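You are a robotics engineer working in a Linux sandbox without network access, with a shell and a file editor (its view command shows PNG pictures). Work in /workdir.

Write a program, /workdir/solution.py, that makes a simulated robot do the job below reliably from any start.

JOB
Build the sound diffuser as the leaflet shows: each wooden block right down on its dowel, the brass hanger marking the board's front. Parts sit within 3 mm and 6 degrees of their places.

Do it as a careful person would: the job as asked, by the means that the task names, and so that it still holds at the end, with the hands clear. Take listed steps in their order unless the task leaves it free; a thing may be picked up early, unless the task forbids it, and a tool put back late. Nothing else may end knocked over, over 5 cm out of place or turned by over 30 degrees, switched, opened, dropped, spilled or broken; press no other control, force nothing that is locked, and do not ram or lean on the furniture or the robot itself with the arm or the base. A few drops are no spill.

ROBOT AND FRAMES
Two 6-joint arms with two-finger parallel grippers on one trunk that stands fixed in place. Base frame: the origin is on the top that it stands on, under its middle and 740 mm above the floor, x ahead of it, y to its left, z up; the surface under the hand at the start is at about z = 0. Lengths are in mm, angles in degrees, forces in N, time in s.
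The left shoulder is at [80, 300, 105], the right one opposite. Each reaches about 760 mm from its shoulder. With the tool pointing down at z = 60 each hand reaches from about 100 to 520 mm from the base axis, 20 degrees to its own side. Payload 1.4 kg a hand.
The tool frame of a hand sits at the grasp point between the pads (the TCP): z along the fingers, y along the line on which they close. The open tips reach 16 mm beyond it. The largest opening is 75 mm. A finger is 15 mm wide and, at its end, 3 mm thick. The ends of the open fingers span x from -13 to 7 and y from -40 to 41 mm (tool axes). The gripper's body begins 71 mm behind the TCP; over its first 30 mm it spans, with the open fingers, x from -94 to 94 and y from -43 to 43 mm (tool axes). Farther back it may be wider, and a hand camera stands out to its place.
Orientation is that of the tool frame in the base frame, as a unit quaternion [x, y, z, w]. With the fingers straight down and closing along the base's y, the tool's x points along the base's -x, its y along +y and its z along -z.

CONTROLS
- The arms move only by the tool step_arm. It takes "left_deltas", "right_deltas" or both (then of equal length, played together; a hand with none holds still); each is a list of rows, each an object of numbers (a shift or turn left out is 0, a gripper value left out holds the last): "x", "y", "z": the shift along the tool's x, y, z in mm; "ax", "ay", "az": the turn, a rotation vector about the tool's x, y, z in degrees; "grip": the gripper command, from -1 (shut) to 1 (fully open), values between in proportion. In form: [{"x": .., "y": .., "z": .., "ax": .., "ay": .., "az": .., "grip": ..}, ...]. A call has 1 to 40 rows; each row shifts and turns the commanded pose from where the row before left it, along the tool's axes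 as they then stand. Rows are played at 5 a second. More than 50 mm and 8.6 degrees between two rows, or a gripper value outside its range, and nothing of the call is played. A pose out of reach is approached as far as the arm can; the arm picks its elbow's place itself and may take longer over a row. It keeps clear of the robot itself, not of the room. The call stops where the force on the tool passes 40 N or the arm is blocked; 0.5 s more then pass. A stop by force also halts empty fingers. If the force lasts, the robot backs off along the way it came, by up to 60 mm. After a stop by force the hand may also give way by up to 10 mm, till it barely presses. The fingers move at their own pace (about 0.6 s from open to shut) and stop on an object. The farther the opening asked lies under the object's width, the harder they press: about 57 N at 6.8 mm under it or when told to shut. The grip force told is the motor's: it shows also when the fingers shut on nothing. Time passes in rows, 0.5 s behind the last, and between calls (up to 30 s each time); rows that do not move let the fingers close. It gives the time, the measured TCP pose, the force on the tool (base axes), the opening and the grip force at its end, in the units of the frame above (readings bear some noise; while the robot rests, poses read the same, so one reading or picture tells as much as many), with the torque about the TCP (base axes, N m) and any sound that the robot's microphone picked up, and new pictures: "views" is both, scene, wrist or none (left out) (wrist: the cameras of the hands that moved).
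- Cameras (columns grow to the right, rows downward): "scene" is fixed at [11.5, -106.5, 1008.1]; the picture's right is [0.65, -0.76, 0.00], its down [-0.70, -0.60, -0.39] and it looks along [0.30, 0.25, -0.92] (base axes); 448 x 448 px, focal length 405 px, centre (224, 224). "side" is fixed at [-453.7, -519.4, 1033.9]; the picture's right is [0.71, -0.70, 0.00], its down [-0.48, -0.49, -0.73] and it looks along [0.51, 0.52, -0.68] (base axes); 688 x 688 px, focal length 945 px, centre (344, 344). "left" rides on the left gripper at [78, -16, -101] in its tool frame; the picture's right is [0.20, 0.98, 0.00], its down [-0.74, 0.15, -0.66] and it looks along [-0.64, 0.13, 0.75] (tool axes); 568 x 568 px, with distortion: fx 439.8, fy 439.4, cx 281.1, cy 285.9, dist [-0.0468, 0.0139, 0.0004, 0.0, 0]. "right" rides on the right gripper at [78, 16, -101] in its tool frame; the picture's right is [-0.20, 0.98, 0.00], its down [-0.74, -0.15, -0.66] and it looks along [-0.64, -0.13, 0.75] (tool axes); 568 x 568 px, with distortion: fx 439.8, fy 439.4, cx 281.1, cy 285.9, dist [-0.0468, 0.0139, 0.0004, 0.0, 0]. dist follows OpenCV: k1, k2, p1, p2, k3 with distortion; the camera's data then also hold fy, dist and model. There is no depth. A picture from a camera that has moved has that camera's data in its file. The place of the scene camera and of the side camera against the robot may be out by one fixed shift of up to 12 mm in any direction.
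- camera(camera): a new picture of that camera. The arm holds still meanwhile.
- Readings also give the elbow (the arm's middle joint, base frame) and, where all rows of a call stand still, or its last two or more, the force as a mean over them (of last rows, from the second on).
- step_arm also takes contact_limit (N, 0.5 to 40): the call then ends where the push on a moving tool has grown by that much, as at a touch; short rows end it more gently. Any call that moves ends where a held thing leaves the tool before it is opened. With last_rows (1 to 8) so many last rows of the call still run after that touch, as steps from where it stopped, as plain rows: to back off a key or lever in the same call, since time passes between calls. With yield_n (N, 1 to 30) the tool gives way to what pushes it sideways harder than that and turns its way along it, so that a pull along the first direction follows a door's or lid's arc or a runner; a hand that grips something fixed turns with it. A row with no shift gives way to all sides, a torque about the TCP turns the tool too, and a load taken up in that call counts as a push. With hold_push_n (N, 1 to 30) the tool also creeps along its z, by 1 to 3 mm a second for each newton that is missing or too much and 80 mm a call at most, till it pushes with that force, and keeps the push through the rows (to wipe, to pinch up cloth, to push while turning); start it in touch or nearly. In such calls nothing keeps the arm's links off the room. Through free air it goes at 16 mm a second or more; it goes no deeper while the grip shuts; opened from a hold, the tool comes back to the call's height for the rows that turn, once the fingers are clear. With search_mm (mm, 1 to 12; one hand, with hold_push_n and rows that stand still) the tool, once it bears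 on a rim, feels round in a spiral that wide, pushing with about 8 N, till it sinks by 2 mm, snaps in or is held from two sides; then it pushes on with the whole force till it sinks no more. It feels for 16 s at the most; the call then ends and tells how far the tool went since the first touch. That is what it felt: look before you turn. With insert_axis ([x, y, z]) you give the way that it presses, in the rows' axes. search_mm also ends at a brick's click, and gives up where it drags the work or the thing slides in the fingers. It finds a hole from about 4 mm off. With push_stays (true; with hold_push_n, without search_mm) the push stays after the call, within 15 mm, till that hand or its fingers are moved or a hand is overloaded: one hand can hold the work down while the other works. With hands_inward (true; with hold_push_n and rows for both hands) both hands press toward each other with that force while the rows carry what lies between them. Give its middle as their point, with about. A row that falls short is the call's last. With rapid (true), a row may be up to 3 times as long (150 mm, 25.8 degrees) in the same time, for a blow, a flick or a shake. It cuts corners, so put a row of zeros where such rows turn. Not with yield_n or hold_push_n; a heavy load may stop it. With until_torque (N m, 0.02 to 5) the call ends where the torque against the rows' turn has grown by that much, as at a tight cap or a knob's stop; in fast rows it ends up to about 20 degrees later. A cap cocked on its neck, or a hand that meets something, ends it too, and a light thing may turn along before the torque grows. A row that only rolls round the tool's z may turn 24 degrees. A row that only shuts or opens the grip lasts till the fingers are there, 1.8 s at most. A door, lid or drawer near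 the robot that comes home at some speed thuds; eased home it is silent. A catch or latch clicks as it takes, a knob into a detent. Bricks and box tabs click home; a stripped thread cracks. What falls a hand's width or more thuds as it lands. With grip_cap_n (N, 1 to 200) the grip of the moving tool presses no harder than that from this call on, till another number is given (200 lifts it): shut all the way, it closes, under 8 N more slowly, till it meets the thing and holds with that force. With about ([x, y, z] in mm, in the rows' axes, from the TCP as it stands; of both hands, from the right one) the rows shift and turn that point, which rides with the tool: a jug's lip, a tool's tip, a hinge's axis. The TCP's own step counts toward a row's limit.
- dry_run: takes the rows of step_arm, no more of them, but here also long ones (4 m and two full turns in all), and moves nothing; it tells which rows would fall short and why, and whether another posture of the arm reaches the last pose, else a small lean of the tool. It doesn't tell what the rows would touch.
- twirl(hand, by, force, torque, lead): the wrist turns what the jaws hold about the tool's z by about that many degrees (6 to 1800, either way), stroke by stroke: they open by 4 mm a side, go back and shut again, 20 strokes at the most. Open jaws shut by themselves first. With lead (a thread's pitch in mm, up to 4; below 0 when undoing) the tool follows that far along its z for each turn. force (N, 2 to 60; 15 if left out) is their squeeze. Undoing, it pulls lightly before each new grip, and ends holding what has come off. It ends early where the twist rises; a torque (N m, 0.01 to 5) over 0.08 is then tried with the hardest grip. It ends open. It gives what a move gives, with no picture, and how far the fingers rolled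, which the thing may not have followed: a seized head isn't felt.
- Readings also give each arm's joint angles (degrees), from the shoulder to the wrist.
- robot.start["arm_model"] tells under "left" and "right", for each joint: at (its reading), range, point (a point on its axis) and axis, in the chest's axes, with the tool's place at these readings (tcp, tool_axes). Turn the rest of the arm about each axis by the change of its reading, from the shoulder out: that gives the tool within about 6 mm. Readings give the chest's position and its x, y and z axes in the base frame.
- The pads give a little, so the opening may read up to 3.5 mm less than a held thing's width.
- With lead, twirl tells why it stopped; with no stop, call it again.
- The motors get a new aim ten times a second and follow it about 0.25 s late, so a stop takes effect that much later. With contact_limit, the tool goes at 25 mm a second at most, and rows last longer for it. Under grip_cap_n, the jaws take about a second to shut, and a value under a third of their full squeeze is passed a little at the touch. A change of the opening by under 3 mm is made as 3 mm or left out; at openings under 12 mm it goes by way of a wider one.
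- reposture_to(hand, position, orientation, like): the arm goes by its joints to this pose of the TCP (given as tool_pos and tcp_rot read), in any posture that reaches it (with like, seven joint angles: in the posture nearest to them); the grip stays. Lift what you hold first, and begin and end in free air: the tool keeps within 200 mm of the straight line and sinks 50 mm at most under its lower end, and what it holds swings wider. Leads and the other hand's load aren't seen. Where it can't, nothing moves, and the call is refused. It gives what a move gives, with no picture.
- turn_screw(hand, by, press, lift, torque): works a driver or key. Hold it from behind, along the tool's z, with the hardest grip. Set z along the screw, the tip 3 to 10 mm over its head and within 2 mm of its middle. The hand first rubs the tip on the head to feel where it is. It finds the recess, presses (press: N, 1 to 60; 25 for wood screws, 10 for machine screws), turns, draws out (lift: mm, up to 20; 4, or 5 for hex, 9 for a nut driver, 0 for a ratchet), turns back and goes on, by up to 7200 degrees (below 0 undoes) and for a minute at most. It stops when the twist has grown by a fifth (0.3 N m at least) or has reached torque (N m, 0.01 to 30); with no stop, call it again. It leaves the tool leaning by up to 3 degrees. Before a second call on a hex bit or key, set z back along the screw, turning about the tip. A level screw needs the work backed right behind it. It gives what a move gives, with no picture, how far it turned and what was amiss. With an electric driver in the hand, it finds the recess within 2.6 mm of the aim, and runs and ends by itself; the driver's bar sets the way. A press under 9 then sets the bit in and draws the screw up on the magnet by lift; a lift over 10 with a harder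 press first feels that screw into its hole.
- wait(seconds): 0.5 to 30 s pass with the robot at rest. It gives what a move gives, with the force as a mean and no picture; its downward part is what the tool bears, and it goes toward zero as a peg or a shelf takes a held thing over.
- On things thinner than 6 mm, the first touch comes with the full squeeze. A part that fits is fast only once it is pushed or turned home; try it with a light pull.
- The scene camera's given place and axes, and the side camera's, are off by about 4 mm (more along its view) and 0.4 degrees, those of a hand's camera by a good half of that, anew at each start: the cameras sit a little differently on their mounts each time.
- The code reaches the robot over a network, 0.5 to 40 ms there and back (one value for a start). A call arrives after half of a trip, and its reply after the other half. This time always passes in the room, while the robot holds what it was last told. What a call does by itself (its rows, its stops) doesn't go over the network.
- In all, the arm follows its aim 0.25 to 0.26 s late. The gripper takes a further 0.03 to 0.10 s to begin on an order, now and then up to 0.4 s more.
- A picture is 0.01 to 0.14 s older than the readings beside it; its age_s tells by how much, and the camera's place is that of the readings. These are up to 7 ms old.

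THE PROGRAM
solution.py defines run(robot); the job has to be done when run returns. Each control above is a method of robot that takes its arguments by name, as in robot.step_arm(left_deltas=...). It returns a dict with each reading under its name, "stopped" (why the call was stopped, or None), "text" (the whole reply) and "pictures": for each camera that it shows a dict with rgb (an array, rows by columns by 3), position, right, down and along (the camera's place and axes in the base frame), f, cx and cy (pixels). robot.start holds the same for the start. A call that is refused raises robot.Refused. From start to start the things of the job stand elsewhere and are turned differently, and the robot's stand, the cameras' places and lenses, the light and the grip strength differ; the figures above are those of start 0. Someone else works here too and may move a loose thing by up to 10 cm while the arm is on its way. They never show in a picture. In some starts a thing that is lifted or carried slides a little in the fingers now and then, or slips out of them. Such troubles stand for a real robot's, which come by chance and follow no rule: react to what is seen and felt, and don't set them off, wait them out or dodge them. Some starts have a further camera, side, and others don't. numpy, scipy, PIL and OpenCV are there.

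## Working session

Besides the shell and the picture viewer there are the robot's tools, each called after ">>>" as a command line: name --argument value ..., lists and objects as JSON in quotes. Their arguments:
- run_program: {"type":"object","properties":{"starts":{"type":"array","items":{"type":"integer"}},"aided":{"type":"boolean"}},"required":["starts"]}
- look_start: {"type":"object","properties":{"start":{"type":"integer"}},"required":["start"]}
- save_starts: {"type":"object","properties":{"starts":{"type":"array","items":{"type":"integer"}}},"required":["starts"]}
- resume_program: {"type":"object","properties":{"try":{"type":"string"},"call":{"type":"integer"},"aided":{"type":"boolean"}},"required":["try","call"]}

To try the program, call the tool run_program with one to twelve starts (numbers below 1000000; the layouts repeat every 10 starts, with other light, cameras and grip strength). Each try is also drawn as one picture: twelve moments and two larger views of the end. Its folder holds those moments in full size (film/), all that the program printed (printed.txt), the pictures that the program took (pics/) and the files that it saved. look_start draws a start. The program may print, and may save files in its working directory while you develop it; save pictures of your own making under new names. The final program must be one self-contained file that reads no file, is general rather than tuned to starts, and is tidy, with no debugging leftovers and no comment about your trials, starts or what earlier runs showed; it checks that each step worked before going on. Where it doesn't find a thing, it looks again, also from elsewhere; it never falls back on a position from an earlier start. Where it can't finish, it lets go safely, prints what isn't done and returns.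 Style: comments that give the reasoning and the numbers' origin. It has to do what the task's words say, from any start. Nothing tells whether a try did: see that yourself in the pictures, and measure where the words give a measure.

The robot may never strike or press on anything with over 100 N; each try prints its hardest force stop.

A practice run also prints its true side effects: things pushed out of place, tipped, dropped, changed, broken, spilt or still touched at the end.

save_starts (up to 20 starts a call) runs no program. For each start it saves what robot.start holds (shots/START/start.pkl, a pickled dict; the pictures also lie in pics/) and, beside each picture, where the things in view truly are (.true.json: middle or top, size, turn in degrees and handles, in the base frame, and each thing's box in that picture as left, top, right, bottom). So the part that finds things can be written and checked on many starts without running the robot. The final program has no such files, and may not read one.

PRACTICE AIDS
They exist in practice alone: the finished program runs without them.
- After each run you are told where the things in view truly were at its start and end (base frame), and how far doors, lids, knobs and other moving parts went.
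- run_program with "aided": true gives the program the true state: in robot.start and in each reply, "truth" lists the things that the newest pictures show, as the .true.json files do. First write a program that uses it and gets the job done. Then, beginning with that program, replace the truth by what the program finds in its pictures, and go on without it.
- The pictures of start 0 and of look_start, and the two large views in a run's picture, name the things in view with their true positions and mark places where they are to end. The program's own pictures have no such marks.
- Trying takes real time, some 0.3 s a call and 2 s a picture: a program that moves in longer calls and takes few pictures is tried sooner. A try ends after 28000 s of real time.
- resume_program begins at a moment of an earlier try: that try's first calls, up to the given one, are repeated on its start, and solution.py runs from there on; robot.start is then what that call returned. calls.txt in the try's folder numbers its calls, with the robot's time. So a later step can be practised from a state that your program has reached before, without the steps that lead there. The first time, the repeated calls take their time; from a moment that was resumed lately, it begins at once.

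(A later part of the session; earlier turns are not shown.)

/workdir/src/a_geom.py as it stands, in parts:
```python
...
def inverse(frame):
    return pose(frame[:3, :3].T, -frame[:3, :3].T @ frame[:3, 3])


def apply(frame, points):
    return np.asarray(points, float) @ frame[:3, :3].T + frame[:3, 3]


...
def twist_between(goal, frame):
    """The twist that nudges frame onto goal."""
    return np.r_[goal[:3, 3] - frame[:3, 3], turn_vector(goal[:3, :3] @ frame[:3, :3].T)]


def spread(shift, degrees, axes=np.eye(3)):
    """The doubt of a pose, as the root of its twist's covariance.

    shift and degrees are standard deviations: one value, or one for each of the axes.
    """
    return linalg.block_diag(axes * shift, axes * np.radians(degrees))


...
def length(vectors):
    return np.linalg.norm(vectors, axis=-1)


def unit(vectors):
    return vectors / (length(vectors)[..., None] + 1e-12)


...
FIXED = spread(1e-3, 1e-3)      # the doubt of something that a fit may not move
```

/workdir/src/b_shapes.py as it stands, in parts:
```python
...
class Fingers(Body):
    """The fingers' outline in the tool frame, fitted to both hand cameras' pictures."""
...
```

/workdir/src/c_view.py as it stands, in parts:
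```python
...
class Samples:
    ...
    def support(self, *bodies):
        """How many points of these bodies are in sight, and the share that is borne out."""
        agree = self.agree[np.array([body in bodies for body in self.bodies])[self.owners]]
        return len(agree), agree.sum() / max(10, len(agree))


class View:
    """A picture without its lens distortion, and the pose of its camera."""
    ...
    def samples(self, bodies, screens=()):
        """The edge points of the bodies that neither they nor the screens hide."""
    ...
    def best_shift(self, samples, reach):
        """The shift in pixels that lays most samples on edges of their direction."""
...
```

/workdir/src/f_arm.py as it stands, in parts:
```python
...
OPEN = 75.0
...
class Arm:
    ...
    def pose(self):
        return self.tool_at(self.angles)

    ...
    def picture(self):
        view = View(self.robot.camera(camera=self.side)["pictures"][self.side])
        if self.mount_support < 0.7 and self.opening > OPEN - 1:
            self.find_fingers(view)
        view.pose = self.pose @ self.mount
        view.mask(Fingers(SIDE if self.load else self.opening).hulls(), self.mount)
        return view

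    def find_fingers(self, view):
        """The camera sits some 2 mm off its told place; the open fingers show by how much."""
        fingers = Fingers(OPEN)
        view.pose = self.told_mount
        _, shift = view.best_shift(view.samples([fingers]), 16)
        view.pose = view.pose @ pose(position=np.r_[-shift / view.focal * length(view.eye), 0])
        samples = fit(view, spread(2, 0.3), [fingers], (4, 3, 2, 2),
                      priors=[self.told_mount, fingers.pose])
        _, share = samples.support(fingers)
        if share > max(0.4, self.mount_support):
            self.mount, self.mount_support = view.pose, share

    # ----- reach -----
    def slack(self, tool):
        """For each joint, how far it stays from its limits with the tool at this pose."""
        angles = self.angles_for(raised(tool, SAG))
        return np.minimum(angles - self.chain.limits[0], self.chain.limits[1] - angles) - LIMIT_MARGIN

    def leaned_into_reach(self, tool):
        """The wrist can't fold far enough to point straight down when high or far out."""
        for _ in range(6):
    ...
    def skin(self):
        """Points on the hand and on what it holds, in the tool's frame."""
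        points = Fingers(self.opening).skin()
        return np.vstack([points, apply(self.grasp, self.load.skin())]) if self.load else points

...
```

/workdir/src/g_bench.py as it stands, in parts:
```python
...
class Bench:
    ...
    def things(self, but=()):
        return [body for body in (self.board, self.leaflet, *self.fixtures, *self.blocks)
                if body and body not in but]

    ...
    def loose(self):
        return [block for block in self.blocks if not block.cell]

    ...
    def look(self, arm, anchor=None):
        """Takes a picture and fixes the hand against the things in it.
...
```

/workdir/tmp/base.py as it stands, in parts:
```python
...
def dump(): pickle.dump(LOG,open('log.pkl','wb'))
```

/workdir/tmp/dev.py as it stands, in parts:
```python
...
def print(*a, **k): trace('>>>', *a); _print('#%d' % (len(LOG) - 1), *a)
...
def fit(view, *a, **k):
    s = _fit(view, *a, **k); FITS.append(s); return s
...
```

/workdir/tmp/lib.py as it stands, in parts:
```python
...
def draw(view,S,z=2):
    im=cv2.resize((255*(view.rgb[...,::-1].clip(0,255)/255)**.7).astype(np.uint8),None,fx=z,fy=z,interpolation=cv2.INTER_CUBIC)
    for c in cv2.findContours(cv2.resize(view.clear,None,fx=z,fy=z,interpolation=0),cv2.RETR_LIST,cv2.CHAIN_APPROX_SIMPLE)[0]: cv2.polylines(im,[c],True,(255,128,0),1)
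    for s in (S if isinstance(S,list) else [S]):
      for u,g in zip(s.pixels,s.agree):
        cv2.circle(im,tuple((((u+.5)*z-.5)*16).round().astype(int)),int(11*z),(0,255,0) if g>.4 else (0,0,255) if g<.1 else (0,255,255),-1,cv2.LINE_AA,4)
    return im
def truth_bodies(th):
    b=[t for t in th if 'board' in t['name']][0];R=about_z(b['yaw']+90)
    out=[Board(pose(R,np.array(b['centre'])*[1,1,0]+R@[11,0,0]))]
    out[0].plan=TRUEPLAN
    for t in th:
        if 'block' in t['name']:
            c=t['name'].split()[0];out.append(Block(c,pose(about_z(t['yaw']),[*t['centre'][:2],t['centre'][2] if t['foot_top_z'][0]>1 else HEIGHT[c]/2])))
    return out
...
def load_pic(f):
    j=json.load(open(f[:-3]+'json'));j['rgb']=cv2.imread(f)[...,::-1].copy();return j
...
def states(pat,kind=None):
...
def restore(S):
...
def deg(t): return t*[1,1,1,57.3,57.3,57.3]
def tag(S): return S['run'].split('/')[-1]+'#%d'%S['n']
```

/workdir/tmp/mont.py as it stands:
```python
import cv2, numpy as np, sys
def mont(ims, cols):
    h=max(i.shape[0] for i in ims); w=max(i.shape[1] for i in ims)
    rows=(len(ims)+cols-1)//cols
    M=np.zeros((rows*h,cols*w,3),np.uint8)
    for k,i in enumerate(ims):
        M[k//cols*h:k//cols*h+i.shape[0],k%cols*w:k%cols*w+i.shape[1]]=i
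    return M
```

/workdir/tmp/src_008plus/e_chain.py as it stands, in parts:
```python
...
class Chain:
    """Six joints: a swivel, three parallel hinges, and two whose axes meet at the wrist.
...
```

View /workdir/tmp/a.png

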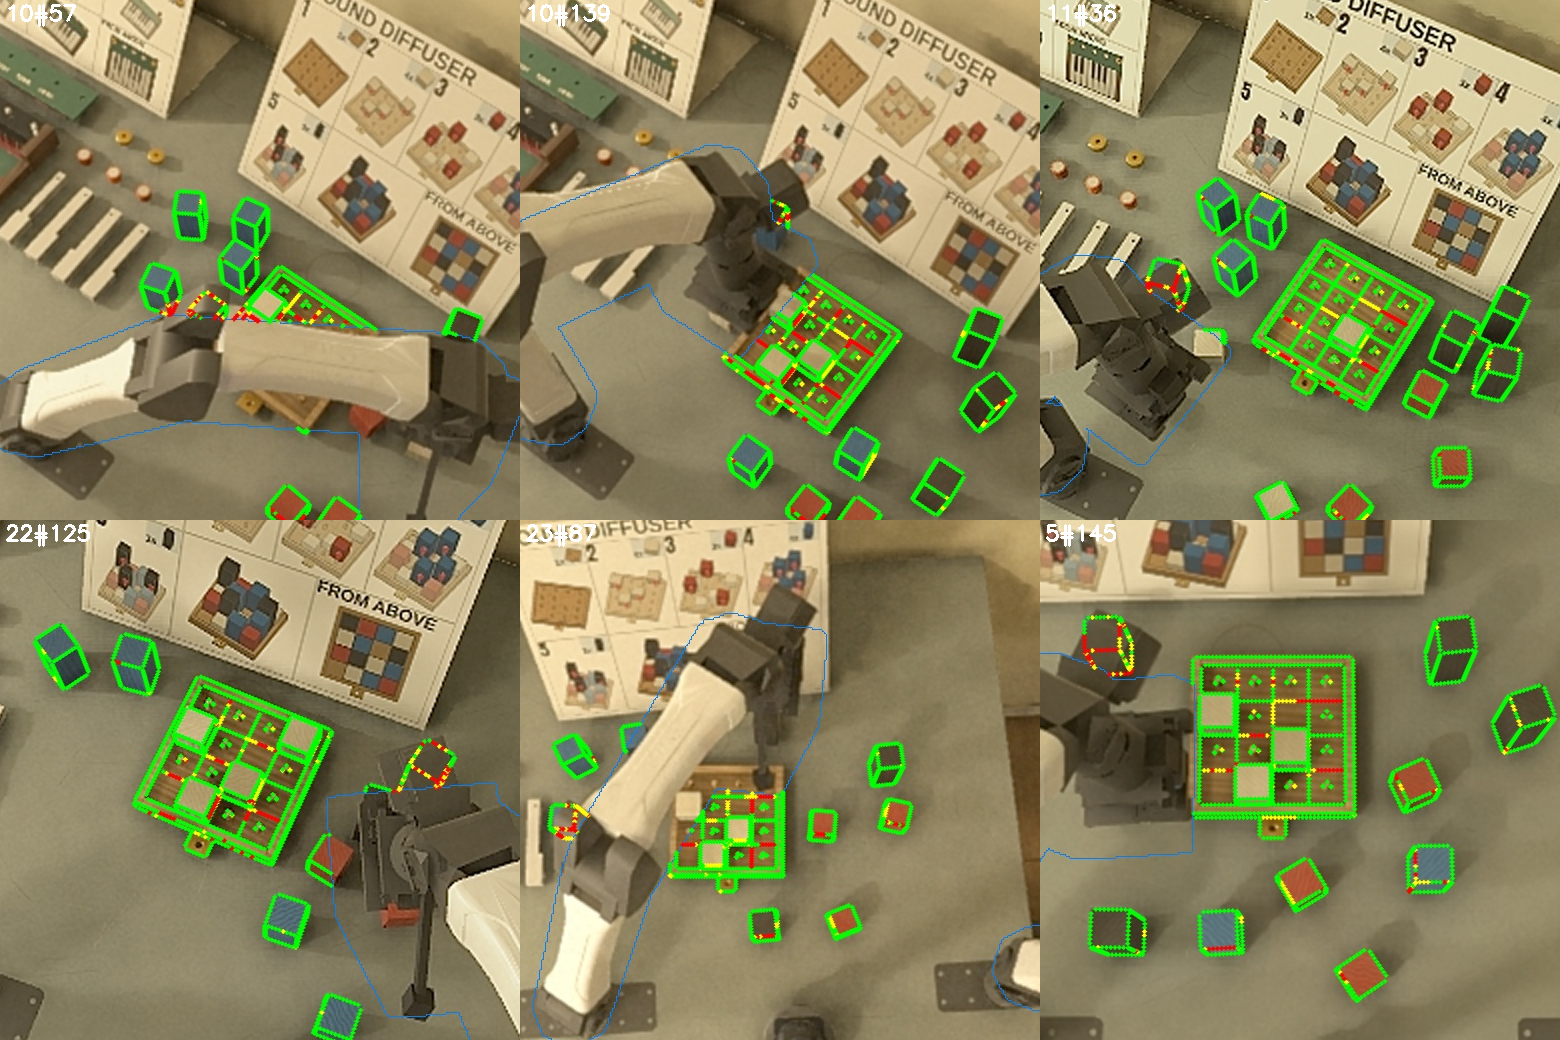

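```bash
cd /workdir/runs; grep -c MOVE 009_*/trace.txt | tr '\n' ' '; echo; grep "MOVE\|>>>" 009_start5/trace.txt | cut -c1-110; grep -B17 "not go right" 009_start5/trace.txt | cut -c1-170; grep -B3 -A1 "not seen in the f" 009_start5/trace.txt | cut -c1-170;  grep -B22 "board is not seen" 009_start5/trace.txt | cut -c1-170
```

```text
009_start10/trace.txt:22 009_start11/trace.txt:19 009_start15/trace.txt:19 009_start22/trace.txt:24 009_start23/trace.txt:20 009_start24/trace.txt:38 009_start27/trace.txt:23 009_start29/trace.txt:17 009_start30/trace.txt:25 009_start5/trace.txt:25 009_start6/trace.txt:18 009_start8/trace.txt:19 
MOVE white[ 228. -111.   13.] right lean 8 lift 36 ease 13 10 (2, 2) cpu 2.2
MOVE white[190. 132.  13.] left lean 8 lift 36 ease 13 10 (1, 0) cpu 1.2
MOVE white[185. 226.  13.] left lean 8 lift 36 ease 13 9 (3, 1) cpu 0.5
>>> Looking again: the block does not go right down
MOVE white[160.  84.  13.] right lean 16 lift 36 ease 13 9 (3, 1) cpu 0.6
MOVE blue[289. 232.  34.] left lean 8 lift 56 ease 15 15 [ 220. -120.   34.] cpu 5.1
MOVE blue[362. 167.  34.] left lean 8 lift 56 ease 15 15 [160.  80.  34.] cpu 5.4
MOVE black[ 372. -101.   44.] right lean 24 lift 56 ease 15 15 [160.  180.   44.5] cpu 3.8
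MOVE white[292. 175.  13.] left lean 16 lift 36 ease 13 7 (0, 3) cpu 2.5
>>> Looking again: things are not as they were
MOVE white[292. 175.  13.] left lean 16 lift 36 ease 8 7 (0, 3) cpu 2.3
>>> Looking again: things are not as they were
MOVE white[292. 175.  13.] left lean 16 lift 36 ease 3 7 (0, 3) cpu 2.6
>>> Looking again: things are not as they were
MOVE white[292. 175.  13.] left lean 42 lift 36 ease 13 7 (0, 3) cpu 2.5
MOVE red[121. -50.  23.] right lean 8 lift 46 ease 15 14 (3, 3) cpu 4.5
MOVE red[209.   6.  23.] left lean 8 lift 36 ease 15 14 (2, 0) cpu 2.2
MOVE red[ 308. -106.   24.] left lean 16 lift 36 ease 15 15 (0, 1) cpu 1.0
MOVE blue[398. 261.  34.] left lean 8 lift 46 ease 15 15 (3, 2) cpu 5.6
MOVE blue[ 222. -117.   34.] left lean 16 lift 36 ease 15 15 (1, 1) cpu 3.5
>>> Looking again: the block is not seen in the fingers
MOVE blue[160.  82.  34.] left lean 24 lift 46 ease 15 14 (0, 2) cpu 3.5
>>> Looking again: the board is not seen where it was
MOVE blue[451. 201.  34.] left lean 16 lift 36 ease 15 10 (1, 1) cpu 3.3
MOVE blue[159. -39.  34.] right lean 24 lift 36 ease 15 7 (2, 3) cpu 3.5
MOVE blue[ 228. -119.   34.] left lean 32 lift 36 ease 15 5 (0, 2) cpu 15.3
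>>> Looking again: the blue block is not where it was
MOVE blue[417.   8.  52.] right lean 32 lift 36 ease 13 15 [200. -20.  34.] cpu 0.3
>>> Looking again: things are not as they were
MOVE black[160. 179.  45.] left lean 16 lift 36 ease 15 13 (2, 1) cpu 2.0
MOVE black[ 439. -143.   45.] right lean 24 lift 46 ease 15 12 (1, 3) cpu 1.2
MOVE black[ 369. -209.   45.] right lean 8 lift 56 ease 15 15 [200.  -20.   44.5] cpu 3.2
MOVE black[201. -21.  44.] left lean 24 lift 36 ease 15 15 (0, 0) cpu 1.3
>>> Done: every block is on its dowel.
  #56 t104.5 l n13 [317.9  49.9  81.1] F [0.3 0.1 0.9] w 34.3   
  #57 look 531 0.85 fits 1 jump [ 0.3 -0.3  0.2  0.1 -0.1  0. ] load 31 0.69 [-1.9 -0.  11.8  0.1  7.3 -0.2]
  #58 t105.9 l n1 [316.6  53.   69.7] F [-0.2 -0.3  0.3] w 34.3   
  #59 t107.1 l n3 [315.8  54.   57.6] F [-1.2 -0.5  1. ] w 34.3   
     press (8, 14) True [ 0.1  0.2  4.3 -0.1  0.2 -0. ] [-0.6  1.3 -7.8 -0.1  0.1 -0. ]
  #60 t107.8 l n1 [316.6  53.   55.1] F [-1.5  0.6  0.2] w 34.3   
  #61 t108.6 l n1 [318.5  50.8  57.4] F [-1.6  1.  -1.2] w 34.3   
  #62 t109.3 l n1 [318.4  51.   57.4] F [-0.9  0.9 -0.5] w 34.3   
  #63 t110.5 l n3 [319.7  50.6  50.1] F [ 2.5 -3.   1.9] w 34.3   
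  #64 t111.4 l n2 [318.7  49.9  45.7] F [ 0.6 -0.2  2.9] w 34.3   
  #65 t112.2 l n1 [318.4  49.   45.7] F [ 4.7 -3.5  1.7] w 34.3   
     press (8, 14) True [ 0.5 -0.7  4.8  0.  -0.2 -0.1] [ 0.5 -2.6 -6.9 -0.5 -0.3 -0. ]
  #66 t113.1 l n2 [319.   50.4  44.5] F [ 0.6 -0.9  6.5] w 34.3   
  #67 t114.1 l n2 [319.   50.   43.5] F [ 1.1 -1.4 12.3] w 34.3   
  #68 t115.0 l n2 [318.8  50.2  42.7] F [ 0.4  0.  14.5] w 34.3   
  #69 t116.0 l n2 [319.   50.3  43.9] F [ 0.  -1.7  2.4] w 34.3   
     press (5, 12, 20) False [ 0.5 -2.6  6.2 -0.5 -0.3 -0. ] [ 1.  -1.4  4.2 -2.1 -0.5 -0.7]
>>> Looking again: the block does not go right down
  #263 t440.3 l n1 [ 229.8 -123.5   69.8] F [ 1.7 -2.4  0.4] w 34.1   
  #264 t445.2 l n20 [384.2  48.7 143.9] F [ 6.6 -4.9  2.8] w 34.1   
  #265 look 401 0.87 fits 1 jump [-1.2 -1.2  0.3 -0.1  0.1 -0.2] load 52 0.49 [ 4.2  0.  33.6  0.  15.8  0.3]
>>> Looking again: the block is not seen in the fingers
  #266 t449.2 l n12 [172.2 -42.4  88.3] F [ 0.6 -1.8  0.6] w 34.1   
  #293 look 233 0.86 fits 1 jump [ 0.7  0.3 -0.2 -0.  -0.   0. ] load 26 0.83 [ 8.8  0.3 19.2  0.1 25.9 -0.1]
  #294 t487.8 l n1 [428.7  14.2  92. ] F [-1.3  1.7 -0.1] w 34.1   
  #295 t488.5 l n1 [428.3  14.1  90.3] F [ 3.2 -0.6  2.9] w 34.1   
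  #296 t489.3 l n1 [427.8  13.8  90.4] F [ 5.2 -1.   1.9] w 34.1   
  #297 t490.2 l n2 [426.4  13.8  87.9] F [0.4 3.4 3.4] w 34.1   
  #298 t491.2 l n2 [426.2  13.9  87. ] F [2.2 2.6 7. ] w 34.1   
  #299 t491.9 l n1 [425.9  14.6  88.2] F [1.1 0.2 0.1] w 34.1   
     press (8, 14) False [-0.6  3.8  3.1  0.7 -0.1  0.5] [-2.5  4.6  0.8  0.4  0.3  0.8]
  #300 t492.7 l n1 [426.   13.9  87.4] F [-3.7  6.4 -0.1] w 34.1   
  #301 t493.4 l n1 [426.7  11.1  90.4] F [-8.9  8.1 -3. ] w 34.1   
  #302 t494.2 l n1 [427.   11.4  90. ] F [-0.1  2.8  0.3] w 34.1   
  #303 look 233 0.74 fits 1 jump [ 0.5  2.1 -0.6  0.2 -0.   0.1] load 30 0.74 [ 8.2  0.7 19.8 -0.1 25.8  0.1]
  #304 t495.7 l n1 [426.8   9.8  91. ] F [ 6.4 -1.8  1.5] w 34.1   
  #305 t496.4 l n1 [426.9   8.   92.3] F [-3.1  4.8 -0.9] w 34.1   
  #306 t497.6 l n3 [427.2   7.1  89.1] F [3.  1.6 3.5] w 34.1   
  #307 t498.5 l n2 [427.3   7.4  88.5] F [2.  1.9 7.3] w 34.1   
  #308 t499.3 l n1 [427.1   7.5  89.1] F [-3.1  3.7 -1.1] w 34.1   
     press (8, 14) False [-0.4  0.2  3.9 -0.   0.2 -0. ] [-0.3 -0.2  0.5 -0.7 -0.5  0. ]
  #309 t500.1 l n1 [430.2   5.3  93.9] F [-6.1  6.9 -2.6] w 34.1   
  #310 t500.8 l n1 [430.1   5.3  94.4] F [1.3 2.3 0. ] w 34.1   
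  #311 t501.6 l n1 [430.1   5.3  94.6] F [ 4.4 -1.   1.9] w 34.1   
  #312 look 198 0.00 fits 5 jump [0. 0. 0. 0. 0. 0.] load 29 0.72 [ 8.   0.7 20.   0.  25.7  0.1]
>>> Looking again: the board is not seen where it was
```

```bash
cd /workdir/runs; grep -h -B9 "met something" 009_start15/trace.txt 009_start27/trace.txt | grep -v check | cut -c1-210; grep -h -A8 "#39[3-9] t\|#40[0-5] t" 009_start30/trace.txt | grep look | head -6 | cut -c1-120
```

```text
  #51 look 432 0.76 fits 1 jump [-0.1 -0.2  0.7 -0.3 -0.1 -0.1]
     anchor white[199. 238.  13.] 52 0.85 [ 1.3 -3.9  0.1  0.   0.  -0.8]
  #53 t96.5 l n2 [194.1 225.1  49.9] F [0.9 0.4 0.4] w 50.4   
  #54 t97.2 l n2 [194.  225.1  49.9] F [0.  0.6 0.4] w 50.4 {'contact_limit': 18.0}  ['left hand out of reach, approached as far as the arm can']
  #55 t97.9 l n2 [194.  225.1  49.9] F [-0.5  0.5  0.7] w 50.4   ['left hand out of reach, approached as far as the arm can']
  #56 t98.7 l n2 [194.  225.1  49.9] F [0.2 0.  1.7] w 50.4   ['left hand out of reach, approached as far as the arm can']
  #57 t99.4 l n2 [194.  225.1  49.9] F [-0.1  1.   0.2] w 50.4   ['left hand out of reach, approached as far as the arm can']
  #58 t100.1 l n2 [194.  225.1  49.8] F [-0.2  0.3  0.3] w 50.4   ['left hand out of reach, approached as far as the arm can']
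>>> Looking again: the fingers met something on the way down
--
  #40 t80.5 l n1 [154.7 171.1  76.1] F [0.7 0.5 0.4] w 50.3   ['left hand out of reach, approached as far as the arm can']
  #42 t81.8 l n2 [154.7 171.1  76.1] F [ 0.8 -0.1  0.6] w 50.3   ['left hand out of reach, approached as far as the arm can']
  #43 t82.5 l n2 [154.7 171.1  76.1] F [ 0.5 -0.1  0.1] w 50.3   ['left hand out of reach, approached as far as the arm can']
  #44 t83.3 l n4 [154.7 171.1  76. ] F [ 0.1 -0.2 -0.3] w 50.3 {'contact_limit': 18.0}  ['left hand out of reach, approached as far as the arm can']
  #45 t84.0 l n4 [154.7 171.1  76. ] F [-0.4 -0.8 -0.5] w 50.3   ['left hand out of reach, approached as far as the arm can']
  #46 t84.8 l n4 [154.7 171.1  76. ] F [ 0.   0.5 -0.1] w 50.3   ['left hand out of reach, approached as far as the arm can']
  #47 t85.5 l n4 [154.6 171.1  76. ] F [-0.2 -0.2 -0.1] w 50.3   ['left hand out of reach, approached as far as the arm can']
  #48 t86.3 l n4 [154.6 171.2  76. ] F [0.7 0.  0.8] w 50.3   ['left hand out of reach, approached as far as the arm can']
>>> Looking again: the fingers met something on the way down
--
  #69 look 314 0.81 fits 1 jump [-0.5 -1.2  0.9 -0.2 -0.  -0.1]
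     anchor white[216. 231.  13.] 52 0.87 [ 0.3  0.   0.   0.  -0.   0.3]
  #71 t124.9 l n2 [207.2 234.7  48.4] F [-0.9  2.   0.4] w 50.3   
  #72 t126.1 l n2 [207.7 235.   37.2] F [-1.   0.3  0.5] w 50.3 {'contact_limit': 18.0}  ['left hand out of reach, approached as far as the arm can']
  #73 t126.8 l n1 [207.6 235.   37.2] F [ 0.4 -0.3  0.4] w 50.3   ['left hand out of reach, approached as far as the arm can']
  #74 t127.6 l n1 [207.6 235.   37.2] F [0.2 0.5 1.1] w 50.3   ['left hand out of reach, approached as far as the arm can']
  #75 t128.3 l n1 [207.6 235.   37.2] F [-0.3 -0.3  0.7] w 50.3   ['left hand out of reach, approached as far as the arm can']
  #76 t129.1 l n1 [207.6 235.   37.2] F [0.3 0.7 0.3] w 50.3   ['left hand out of reach, approached as far as the arm can']
>>> Looking again: the fingers met something on the way down
  #396 look 0 0.00 fits 5 jump [0. 0. 0. 0. 0. 0.]
  #398 look 0 0.00 fits 5 jump [0. 0. 0. 0. 0. 0.]
  #400 look 0 0.00 fits 5 jump [0. 0. 0. 0. 0. 0.]
  #402 look 0 0.00 fits 5 jump [0. 0. 0. 0. 0. 0.]
  #404 look 0 0.00 fits 5 jump [0. 0. 0. 0. 0. 0.]
  #406 look 0 0.00 fits 5 jump [0. 0. 0. 0. 0. 0.]
```

```bash
cd /workdir/tmp; python3 - <<'E'
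import pickle
L=pickle.load(open('/workdir/runs/009_start5/log.pkl','rb'))
print([t for t in L[293][2]['truth'] if 'board' in t['name'] or t['centre'][2]>55])
E
cat > t24.py <<'E'
# in-hand look accuracy against truth: (block - board) in the board's frame
from lib import *
rows=[]
for d in sorted(glob.glob('/workdir/runs/'+sys.argv[1]))[int(sys.argv[2])::int(sys.argv[3])]:
    L=pickle.load(open(d+'/log.pkl','rb'))
    for S in states(d.split('/')[-1],'look'):
        if S['anchor']!='board' or not any(a['load'] for a in S['arms']): continue
        b,arm,anchor=restore(S);g0=arm.grasp
        try: b.look(arm,anchor);msg=''
        except Trouble as e: msg=str(e)
        th=L[S['n']][2]['truth'];B=[t for t in th if 'board' in t['name']]
        if not B: continue
        TB=truth_bodies(th)[0].pose;m=inverse(b.board.pose)@arm.pose@arm.grasp
        K=[t for t in th if t['name'].startswith(arm.load.colour+' diff')]
        if not K: continue
        cs=[apply(inverse(TB),t['centre']) for t in K];c=min(cs,key=lambda c:length(c-m[:3,3]))
        e=m[:3,3]-c;R=(inverse(b.board.pose)@arm.pose)[:3,:3];ax=unit(R[:,0]*[1,1,0]+1e-9);ay=R[:,1]
        lean=np.degrees(np.arctan2(g0[2,0],-g0[2,2]));slide=deg(twist_between(arm.grasp,g0))
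        rows.append((tag(S),arm.load.colour,lean,e@ax,e@ay,e[2],*slide[[0,2,4]],msg))
pickle.dump(rows,open(f'o{sys.argv[2]}.pkl','wb'))
E
cat > t25.py <<'E'
import pickle,numpy as np
np.set_printoptions(precision=1,suppress=True,linewidth=200)
R=pickle.load(open('o0.pkl','rb'))+pickle.load(open('o1.pkl','rb'))
A=np.array([r[2:9] for r in R]);print(len(R))
for c in ('white','red','blue','black'):
  for lo,hi in ((-20,4),(4,12),(12,20),(20,28),(28,50)):
    m=np.array([r[1]==c for r in R])&(A[:,0]>=lo)&(A[:,0]<hi)
    if m.sum(): print(c,lo,m.sum(),'med',np.median(A[m,1:],0),'sd',A[m,1:].std(0))
for r in R:
    if abs(np.array(r[3:5])).max()>1.9 or abs(r[5])>2.5 or r[9] or abs(np.array(r[6:8])).max()>3.5: print(r[0],r[1],np.array(r[2:9]),r[9])
E
export OMP_NUM_THREADS=1; python3 t24.py '009*' 0 2 & python3 t24.py '009*' 1 2; wait; python3 t25.py
```

```text
[{'name': 'diffuser board', 'centre': [363.0, 38.0, 16.0], 'size': [164.0, 186.0, 32.0], 'yaw': -90.0, 'tilt': 0, 'foot_top_z': [0.0, 32.0]}, {'name': 'blue diffuser block', 'centre': [432.0, 21.0, 71.0], 'size': [35.0, 35.0, 68.0], 'yaw': -180.0, 'tilt': 1, 'foot_top_z': [37.0, 105.0]}, {'name': 'diffuser leaflet', 'centre': [623.0, 94.0, 133.0], 'size': [420.0, 193.0, 265.0], 'yaw': -89.0, 'tilt': 0, 'foot_top_z': [0.0, 265.0]}]
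305
white -20 1 med [-0.8  0.6 -0.9  1.5  0.4  1.5] sd [0. 0. 0. 0. 0. 0.]
white 4 43 med [ 0.1  0.1  0.3  0.1 -0.5  1. ] sd [0.5 0.7 0.3 0.7 0.8 0.8]
white 12 6 med [ 0.5 -0.1  0.4  0.4 -0.7  0.8] sd [0.5 0.5 0.5 0.5 0.3 0.3]
white 20 1 med [-0.4  0.1 -0.1 -0.5 -0.3  0.6] sd [0. 0. 0. 0. 0. 0.]
white 28 2 med [ 0.5 -1.4  0.5  0.4 -0.8  0.5] sd [1.  1.2 0.  1.2 1.3 0. ]
red 4 23 med [-0.7 -0.3 -0.4  0.1 -0.1  0.7] sd [0.4 0.6 0.3 0.6 0.5 0.6]
red 12 11 med [-0.3 -0.3 -0.2  0.2 -0.   0.6] sd [0.4 0.8 0.3 0.4 0.4 0.5]
red 20 3 med [-0.4  0.3 -0.2  0.1 -0.2  0.4] sd [0.1 0.2 0.1 0.4 0.3 0.4]
red 28 5 med [ 0.6  0.9  0.2  0.  -0.2  0. ] sd [0.4 0.6 0.5 0.4 0.8 0.4]
blue -20 3 med [-0.2  0.2 -0.2 -0.1  0.  -0.1] sd [0.1 0.1 0.3 0.3 0.5 0.2]
blue 4 38 med [-0.5  0.1 -0.3  0.   0.   0.1] sd [0.5 0.8 0.4 0.4 0.3 0.3]
blue 12 38 med [-0.2  0.1 -0.2 -0.   0.   0.2] sd [0.7 0.8 0.4 0.3 0.4 0.3]
blue 20 27 med [ 0.3 -0.2  0.2  0.  -0.   0. ] sd [1.6 0.8 0.7 1.  1.  0.4]
blue 28 16 med [ 0.3 -0.5  0.4  0.  -0.1  0. ] sd [0.6 0.9 0.4 0.3 0.3 0.3]
black 12 25 med [ 0.2 -0.3  0.4  0.2 -0.2  0. ] sd [0.6 0.5 0.5 0.4 0.5 0.3]
black 20 30 med [-0.3 -0.1  0.2  0.1 -0.2  0.1] sd [1.  0.4 0.5 0.5 0.6 0.4]
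black 28 33 med [ 0.3  0.1  0.1  0.1 -0.2 -0. ] sd [1.1 0.6 0.4 0.7 0.7 0.4]
009_start5#41 white [ 8.1 -0.3 -2.5  0.2 -1.8 -0.6  1.1] 
009_start5#57 white [ 8.  -0.6 -2.6 -0.2 -0.3  0.4 -0.6] 
009_start5#165 white [42.4 -0.5 -2.6  0.6 -0.8  0.5  0.5] 
009_start5#223 red [15.7 -0.8 -2.4  0.3  1.2  0.4  0.9] 
009_start5#243 blue [ 8.1 -0.5 -3.  -0.7  0.2  0.   0.4] 
009_start5#249 blue [ 8.5 -0.4 -3.4 -0.7 -0.   0.1  0.1] 
009_start5#265 blue [15.8 -1.  -2.8  0.3 -0.  -0.  -0. ] the block is not seen in the fingers
009_start5#283 blue [24.   0.8 -2.4  1.  -0.2  0.1  0.6] 
009_start5#293 blue [24.7  6.6 -1.6  2.8  5.2 -5.1  1.2] 
009_start5#303 blue [25.9  4.5 -2.3  2.1 -0.6  0.6 -0.1] 
009_start5#312 blue [25.8 -1.7 -1.5  1.3 -0.2  0.2 -0.1] the board is not seen where it was
009_start5#334 blue [16.  -2.6 -2.7 -0.6 -0.2 -0.5  0.3] 
009_start5#388 blue [31.9 -0.2 -2.7  0.3 -0.8  0.3  0.6] 
009_start5#396 blue [32.6 -0.  -2.5  0.4 -0.   0.   0. ] 
009_start5#406 blue [32.6 -0.5 -1.9  0.4  0.  -0.   0. ] 
009_start5#466 black [24.7 -2.  -0.8  0.2 -0.4  0.3 -0.1] 
009_start8#44 white [ 8.1  0.6  0.6 -0.2  1.4  4.4 -1.8] 
009_start8#375 black [31.6  2.3  1.   0.5  0.6 -0.7  0. ] 
009_start8#382 black [31.7  2.6  0.6  1.4  0.3 -0.4  0.3] 
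```

```bash
cd /workdir/tmp; rm -f a.png; cat > t26.py <<'E'
from lib import *
for d in sorted(glob.glob('/workdir/runs/009*')):
    SS=states(d.split('/')[-1],'look');b,arm,_=restore(SS[-1])
    print(d[-8:],*[ '%.2f %s'%(a.mount_support,deg(twist_between(a.mount,a.told_mount))) for a in b.arms])
SS=states('009_start5','look');ims=[]
for S in SS[:3]:
    b,arm,_=restore(S);v=View(load_pic(S['file']));arm.mount_support=0;arm.find_fingers(v);F=Fingers(OPEN);s=fit(v,FIXED,[F],(2,));print(s.support(F),deg(twist_between(v.pose,arm.told_mount)))
    ims.append(draw(v,[s],1)[200:])
S=[S for S in SS if S['n'] in (57,265,293)]
cv2.imwrite('a.png',np.vstack([np.hstack(ims),np.hstack([cv2.imread(s['run']+'/look%03d.jpg'%s['n']) for s in S])]))
E
python3 t26.py
```

```text
_start10 0.81 [ 0.47 -0.02 -0.76  0.2   0.04 -0.09] 0.90 [-1.39 -1.05 -0.06 -0.1  -0.05  0.1 ]
_start11 0.68 [ 1.41  0.23 -0.77  0.19 -0.01 -0.12] 0.82 [-1.31  0.72 -0.41 -0.16 -0.03  0.02]
_start15 0.68 [ 4.93  2.5  -2.35 -0.08  0.12 -0.19] 0.83 [ 0.73 -0.71  1.47 -0.26  0.06  0.16]
_start22 0.53 [ 2.48 -0.63 -0.07  0.19  0.13 -0.08] 0.73 [-1.34 -1.14 -1.22 -0.16 -0.15  0.13]
_start23 0.80 [-1.31 -1.34 -2.34  0.15 -0.03  0.  ] 0.71 [-1.56 -0.77 -1.1  -0.15 -0.13  0.12]
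_start24 0.77 [-1.54  2.42 -0.67  0.13 -0.08 -0.18] 0.69 [ 0.59  2.34 -2.47 -0.16 -0.04 -0.02]
_start27 0.77 [-0.63  0.08 -2.71  0.11 -0.04 -0.05] 0.69 [-2.62  0.06  1.89 -0.16 -0.01  0.03]
_start29 0.78 [ 0.66 -0.6  -3.5   0.06 -0.04 -0.03] 0.84 [-0.09 -2.29 -0.76 -0.02  0.05  0.15]
_start30 0.79 [-4.04 -0.82  1.07  0.26 -0.04 -0.01] 0.67 [ 0.46  0.6   1.46 -0.32  0.04  0.09]
9_start5 0.50 [ 2.14  1.72  0.62 -0.01  0.07 -0.12] 0.77 [-3.64 -1.12  1.99 -0.24 -0.08  0.12]
9_start6 0.85 [-1.23 -0.66  1.28  0.26 -0.07 -0.03] 0.83 [-0.59 -1.88  0.45 -0.22  0.    0.21]
9_start8 0.87 [-0.64  1.43 -0.29  0.07 -0.09 -0.12] 0.85 [ 0.16  1.6  -1.07 -0.22 -0.07  0.01]
(48, np.float64(0.449282323887133)) [ 2.35  1.54  0.19 -0.02  0.07 -0.1 ]
(48, np.float64(0.5108360282981038)) [ 2.14  1.72  0.62 -0.01  0.07 -0.12]
(48, np.float64(0.4236757160799338)) [ 0.82 -1.47  0.53  0.1   0.1   0.02]
```

View /workdir/tmp/a.png

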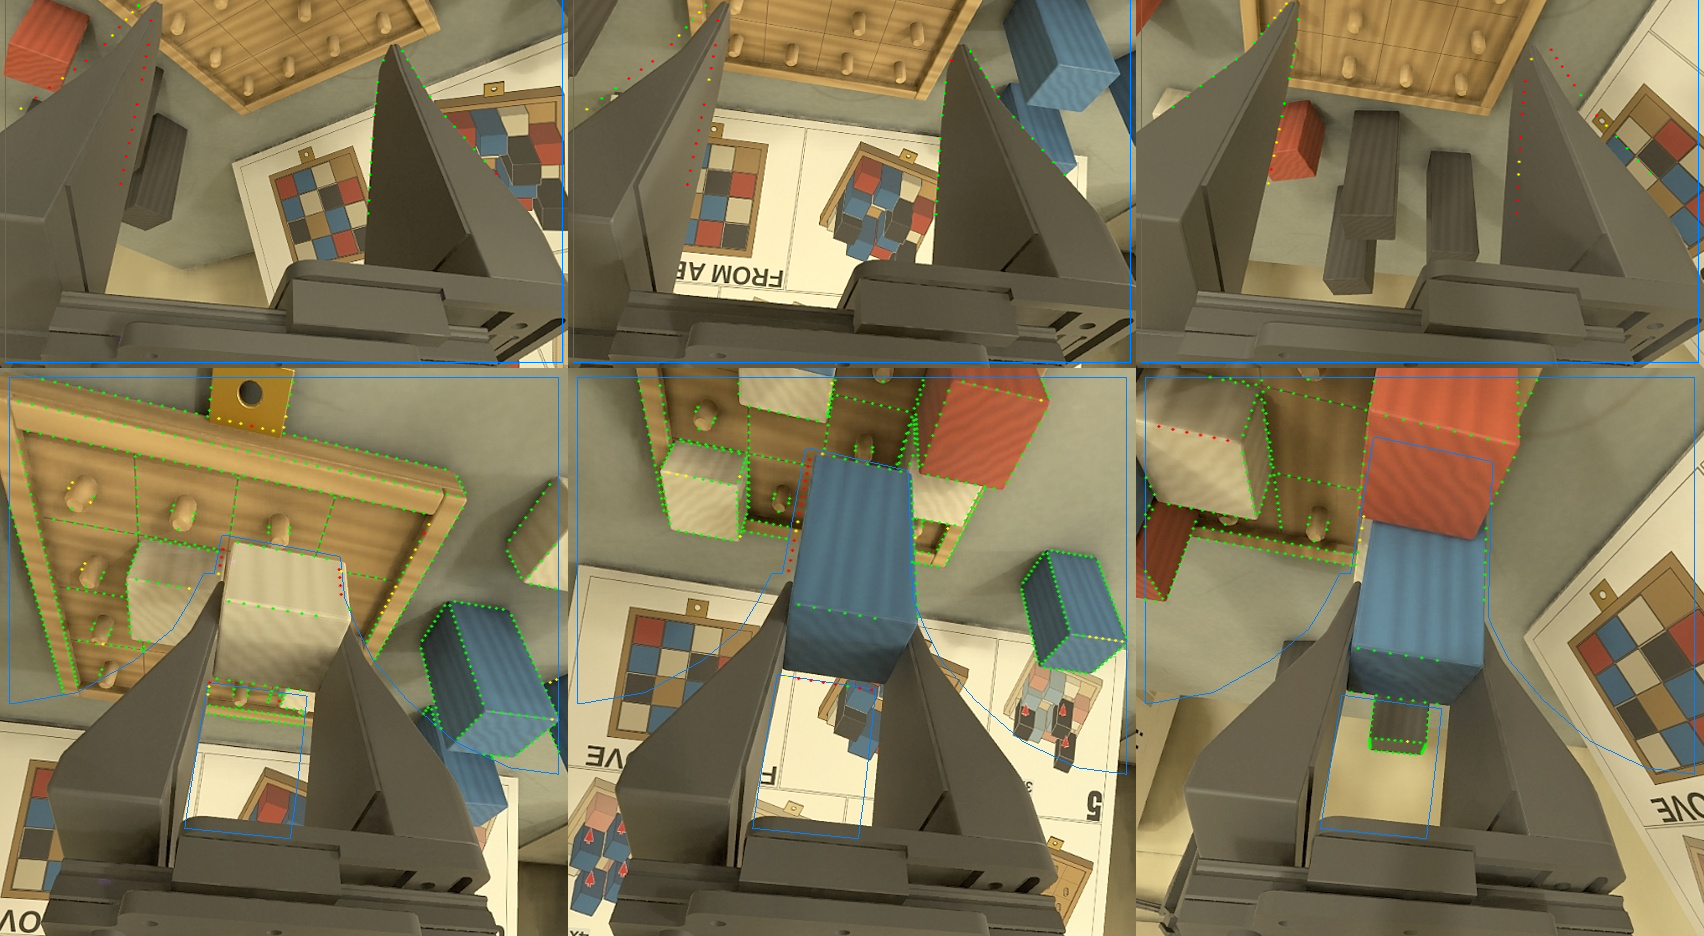

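```bash
cd /workdir; python3 - <<'E'
f='src/f_arm.py';s=open(f).read()
a=s.index('    def find_fingers');b=s.index('    # ----- reach -----')
s=s[:a]+'''    def find_fingers(self, view):
        """The camera sits some 3 mm off its told place; the open fingers show by how much."""
        fingers = Fingers(OPEN)
        for ahead in range(-8, 9, 2):
            view.pose = self.told_mount @ pose(position=(0, 0, ahead))
            _, shift = view.best_shift(view.samples([fingers]), 24)
            view.pose = view.pose @ pose(position=np.r_[-shift / view.focal * length(view.eye), 0])
            _, share = fit(view, spread(3, 0.3), [fingers], (4, 3, 2, 2),
                           priors=[self.told_mount, fingers.pose]).support(fingers)
            if share > max(0.55, self.mount_support):
                self.mount, self.mount_support = view.pose, share

'''+s[b:]
s=s.replace("if self.mount_support < 0.7 and self.opening > OPEN - 1:","if not self.calibrated and self.opening > OPEN - 1 or self.mount_support < 0.7 and self.opening > OPEN - 1:")
s=s.replace("if not self.calibrated and self.opening > OPEN - 1 or self.mount_support < 0.7 and self.opening > OPEN - 1:","if self.mount_support < 0.75 and self.opening > OPEN - 1:")
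open(f,'w').write(s)
E
cd tmp; cat > t27.py <<'E'
from lib import *
for d in sorted(glob.glob('/workdir/runs/009*'))[int(sys.argv[1])::2]:
    SS=states(d.split('/')[-1],'look')
    for side in ('left','right'):
        out=[]
        for S in [S for S in SS if S['side']==side][:3]:
            b,arm,_=restore(S);arm.mount_support=0;arm.find_fingers(View(load_pic(S['file'])))
            out.append('%.2f %s'%(arm.mount_support,twist_between(arm.mount,arm.told_mount)[:3].round(1)))
        print(d[-8:],side[0],*out)
E
export OMP_NUM_THREADS=1; python3 t27.py 0 > o0 & python3 t27.py 1; wait; cat o0
cat > t28.py <<'E'
from lib import *
S=[S for S in states('009_start30','look') if S['n']==396][0];b,arm,an=restore(S)
v=arm.picture();print(arm.pose,v.eye,b.board.pose,[(k.colour,k.pose[:3,3]) for k in b.loose()],v.clear.mean(),len(v.samples([b.board]).points),len(v.samples([b.board],b.things([b.board])).points))
# self collision
rows=[]
for d in sorted(glob.glob('/workdir/runs/00[789]*')):
    L=pickle.load(open(d+'/log.pkl','rb'));C={s:Chain(L[0][2],s) for s in('left','right')}
    for n,(name,kw,r) in enumerate(L):
        if name!='step_arm': continue
        side='left' if 'left_deltas' in kw else 'right';ch=C[side];T=pose(Rotation.from_quat(r[side+'_tcp_rot']).as_matrix(),r[side+'_tool_pos'])
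        cam=apply(T,[78,-16 if side=='left' else 16,-101]);bad=any('out of reach' in k for k in r)
        sk=apply(T,Fingers(r[side+'_gripper_width']).skin());rad=length((sk-ch.points[0])[:,:2]);k=rad.argmin()
        if rad[k]<75 or bad: rows.append((bad,round(rad[k]),round(sk[k,2]),round(length((cam-ch.points[0])[:2])),round(cam[2]),round(length((T[:3,3]-ch.points[0])[:2])),round(T[2,3]),d[-7:],n))
seen=set()
for r in sorted(rows):
    key=(r[0],r[1]//4,r[2]//15)
    if key not in seen: seen.add(key);print(r)
print(ch.points,ch.wrist,ch.axes)
E
python3 t28.py
```

```text
_start11 l 0.55 [ 1.4  0.1 -0.7] 0.72 [ 1.4  0.3 -1. ] 0.63 [ 1.2  0.4 -0.9]
_start11 r 0.84 [-1.3  0.8 -0.4] 0.70 [-1.3  1.  -0.7] 0.86 [-1.5  0.6 -0.5]
_start22 l 0.70 [ 5.3  0.1 -3.8] 0.84 [ 5.5  0.1 -4.1] 0.80 [ 5.4  0.1 -4.1]
_start22 r 0.78 [-1.2 -1.1 -2. ] 0.82 [-1.1 -1.  -2.4] 0.79 [-1.3 -1.1 -1.8]
_start24 l 0.78 [-1.6  2.6 -0.7] 0.80 [-1.5  2.5 -0.8] 0.78 [-1.5  2.5 -1. ]
_start24 r 0.76 [ 0.7  2.5 -3.1] 0.70 [ 0.4  2.4 -3. ] 0.76 [ 0.8  2.6 -3.2]
_start29 l 0.84 [ 0.7 -0.6 -3.8] 0.84 [ 0.8 -0.6 -3.9] 0.81 [ 0.8 -0.6 -3.8]
_start29 r 0.85 [-0.1 -2.4 -0.8] 0.84 [-0.2 -2.5 -0.9] 0.87 [-0.1 -2.6 -0.9]
9_start5 l 0.70 [ 5.3 -0.2 -4.4] 0.71 [ 5.3 -0.1 -4.7] 0.72 [ 5.3 -0.  -4.6]
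9_start5 r 0.81 [-3.9 -1.2  2.3] 0.84 [-3.9 -1.1  2.2] 0.89 [-3.9 -1.2  2.4]
9_start8 l 0.87 [-0.6  1.5 -0.3] 0.86 [-0.7  1.5 -0.5] 0.84 [-0.7  1.5 -0.3]
9_start8 r 0.84 [ 0.1  1.7 -1.1] 0.75 [-0.2  1.6 -1.2] 0.90 [ 0.   1.6 -1.1]
_start10 l 0.83 [ 0.5 -0.  -0.9] 0.84 [ 0.6 -0.  -0.9] 0.79 [ 0.6 -0.1 -1. ]
_start10 r 0.90 [-1.4 -1.1 -0.1] 0.78 [-1.6 -1.1  0. ] 0.85 [-1.5 -1.1  0. ]
_start15 l 0.75 [ 5.1  2.7 -3. ] 0.79 [ 5.2  2.8 -3.3] 0.74 [ 5.1  2.8 -3.1]
_start15 r 0.84 [ 0.7 -0.7  1.7] 0.81 [ 0.6 -0.6  1.7] 0.86 [ 0.6 -0.9  2.1]
_start23 l 0.82 [-1.3 -1.4 -2.6] 0.79 [-1.3 -1.4 -2.4] 0.82 [-1.2 -1.5 -2.7]
_start23 r 0.70 [-1.9 -0.6 -2.1] 0.71 [-1.9 -0.9 -1.7] 0.75 [-1.7 -0.9 -1.4]
_start27 l 0.80 [-0.7  0.1 -3. ] 0.84 [-0.6  0.  -3. ] 0.84 [-0.6  0.1 -3. ]
_start27 r 0.76 [-2.7 -0.1  2.6] 0.73 [-2.8  0.1  2.2] 0.87 [-2.7 -0.1  2.6]
_start30 l 0.80 [-4.2 -0.9  1.2] 0.87 [-4.1 -0.9  1.1] 0.77 [-4.1 -0.9  1. ]
_start30 r 0.66 [0.5 0.6 1.8] 0.64 [0.7 1.1 1.7] 0.65 [0.4 0.7 2.6]
9_start6 l 0.85 [-1.3 -0.7  1.4] 0.81 [-1.3 -0.7  1.4] 0.76 [-1.2 -0.7  1.4]
9_start6 r 0.83 [-0.6 -2.   0.5] 0.67 [-0.7 -1.8 -0. ] 0.86 [-0.7 -2.1  0.6]
[[ -0.91  -0.42   0.08 282.81]
 [ -0.42   0.91   0.03 399.1 ]
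 [ -0.09  -0.01  -1.   157.34]
 [  0.     0.     0.     1.  ]] [213.2  350.14 249.25] [[  1.     0.03  -0.   332.4 ]
 [ -0.03   1.    -0.   101.72]
 [  0.     0.     1.     0.11]
 [  0.     0.     0.     1.  ]] [('black', array([ 134.15, -103.3 ,   44.5 ]))] 0.5774430916484824 0 0
(False, 44, 134, 143, 156, 118, 80, 'start15', 109)
(False, 48, 121, 120, 168, 113, 67, 'start30', 32)
(False, 50, 103, 121, 151, 114, 48, '_start0', 32)
(False, 50, 119, 118, 168, 114, 65, '_start0', 30)
(False, 51, 81, 123, 129, 116, 26, '_start0', 33)
(False, 52, 135, 79, 156, 162, 66, 'start27', 68)
(False, 53, 84, 123, 128, 115, 26, '_start0', 34)
(False, 53, 118, 80, 139, 161, 48, 'start27', 71)
(False, 56, 184, 107, 203, 129, 118, '_start8', 123)
(False, 58, 141, 109, 160, 130, 74, '_start8', 122)
(False, 60, 118, 198, 124, 132, 48, '_start1', 57)
(False, 60, 147, 111, 166, 131, 79, '_start8', 120)
(False, 60, 161, 111, 182, 131, 94, '_start8', 118)
(False, 61, 89, 193, 114, 133, 25, 'start11', 43)
(False, 61, 122, 137, 155, 131, 66, 'start11', 34)
(False, 61, 170, 81, 188, 146, 127, 'start27', 412)
(False, 62, 92, 89, 115, 173, 27, 'start24', 59)
(False, 64, 115, 91, 137, 175, 48, 'start14', 60)
(False, 65, 92, 92, 115, 176, 26, 'start24', 61)
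(False, 68, 98, 200, 102, 133, 27, '_start1', 59)
(False, 70, 173, 92, 198, 166, 126, '_start5', 424)
(False, 71, 134, 93, 159, 166, 87, '_start5', 429)
(False, 71, 135, 93, 159, 167, 88, '_start5', 428)
(False, 72, 81, 121, 119, 143, 27, '_start6', 130)
(False, 72, 117, 139, 155, 147, 67, '_start9', 10)
(False, 72, 157, 94, 181, 166, 109, '_start5', 427)
(False, 73, 103, 122, 141, 144, 49, '_start6', 129)
(False, 74, 121, 122, 159, 145, 67, '_start6', 126)
(True, 44, 134, 143, 157, 118, 81, 'start15', 107)
(True, 50, 113, 75, 135, 153, 50, 'start15', 54)
(True, 51, 144, 68, 166, 160, 76, 'start27', 34)
(True, 53, 106, 80, 128, 161, 37, 'start27', 73)
(True, 145, 231, 167, 253, 250, 158, 'start30', 459)
(True, 386, 172, 394, 199, 512, 153, 'start30', 379)
[[  60.1 -299.9   63.7]
 [  80.1 -299.7  104.6]
 [ 197.5 -298.8  341.1]
 [ 449.3 -296.9  356.5]
 [ 486.6 -296.6  281.4]
 [ 446.1 -296.7  247.3]] [ 447.11 -296.9   282.53] [[ 0.    0.    1.  ]
 [-0.01  1.    0.  ]
 [-0.01  1.    0.  ]
 [-0.01  1.    0.  ]
 [-1.   -0.01  0.03]
 [-0.03  0.   -1.  ]]
```

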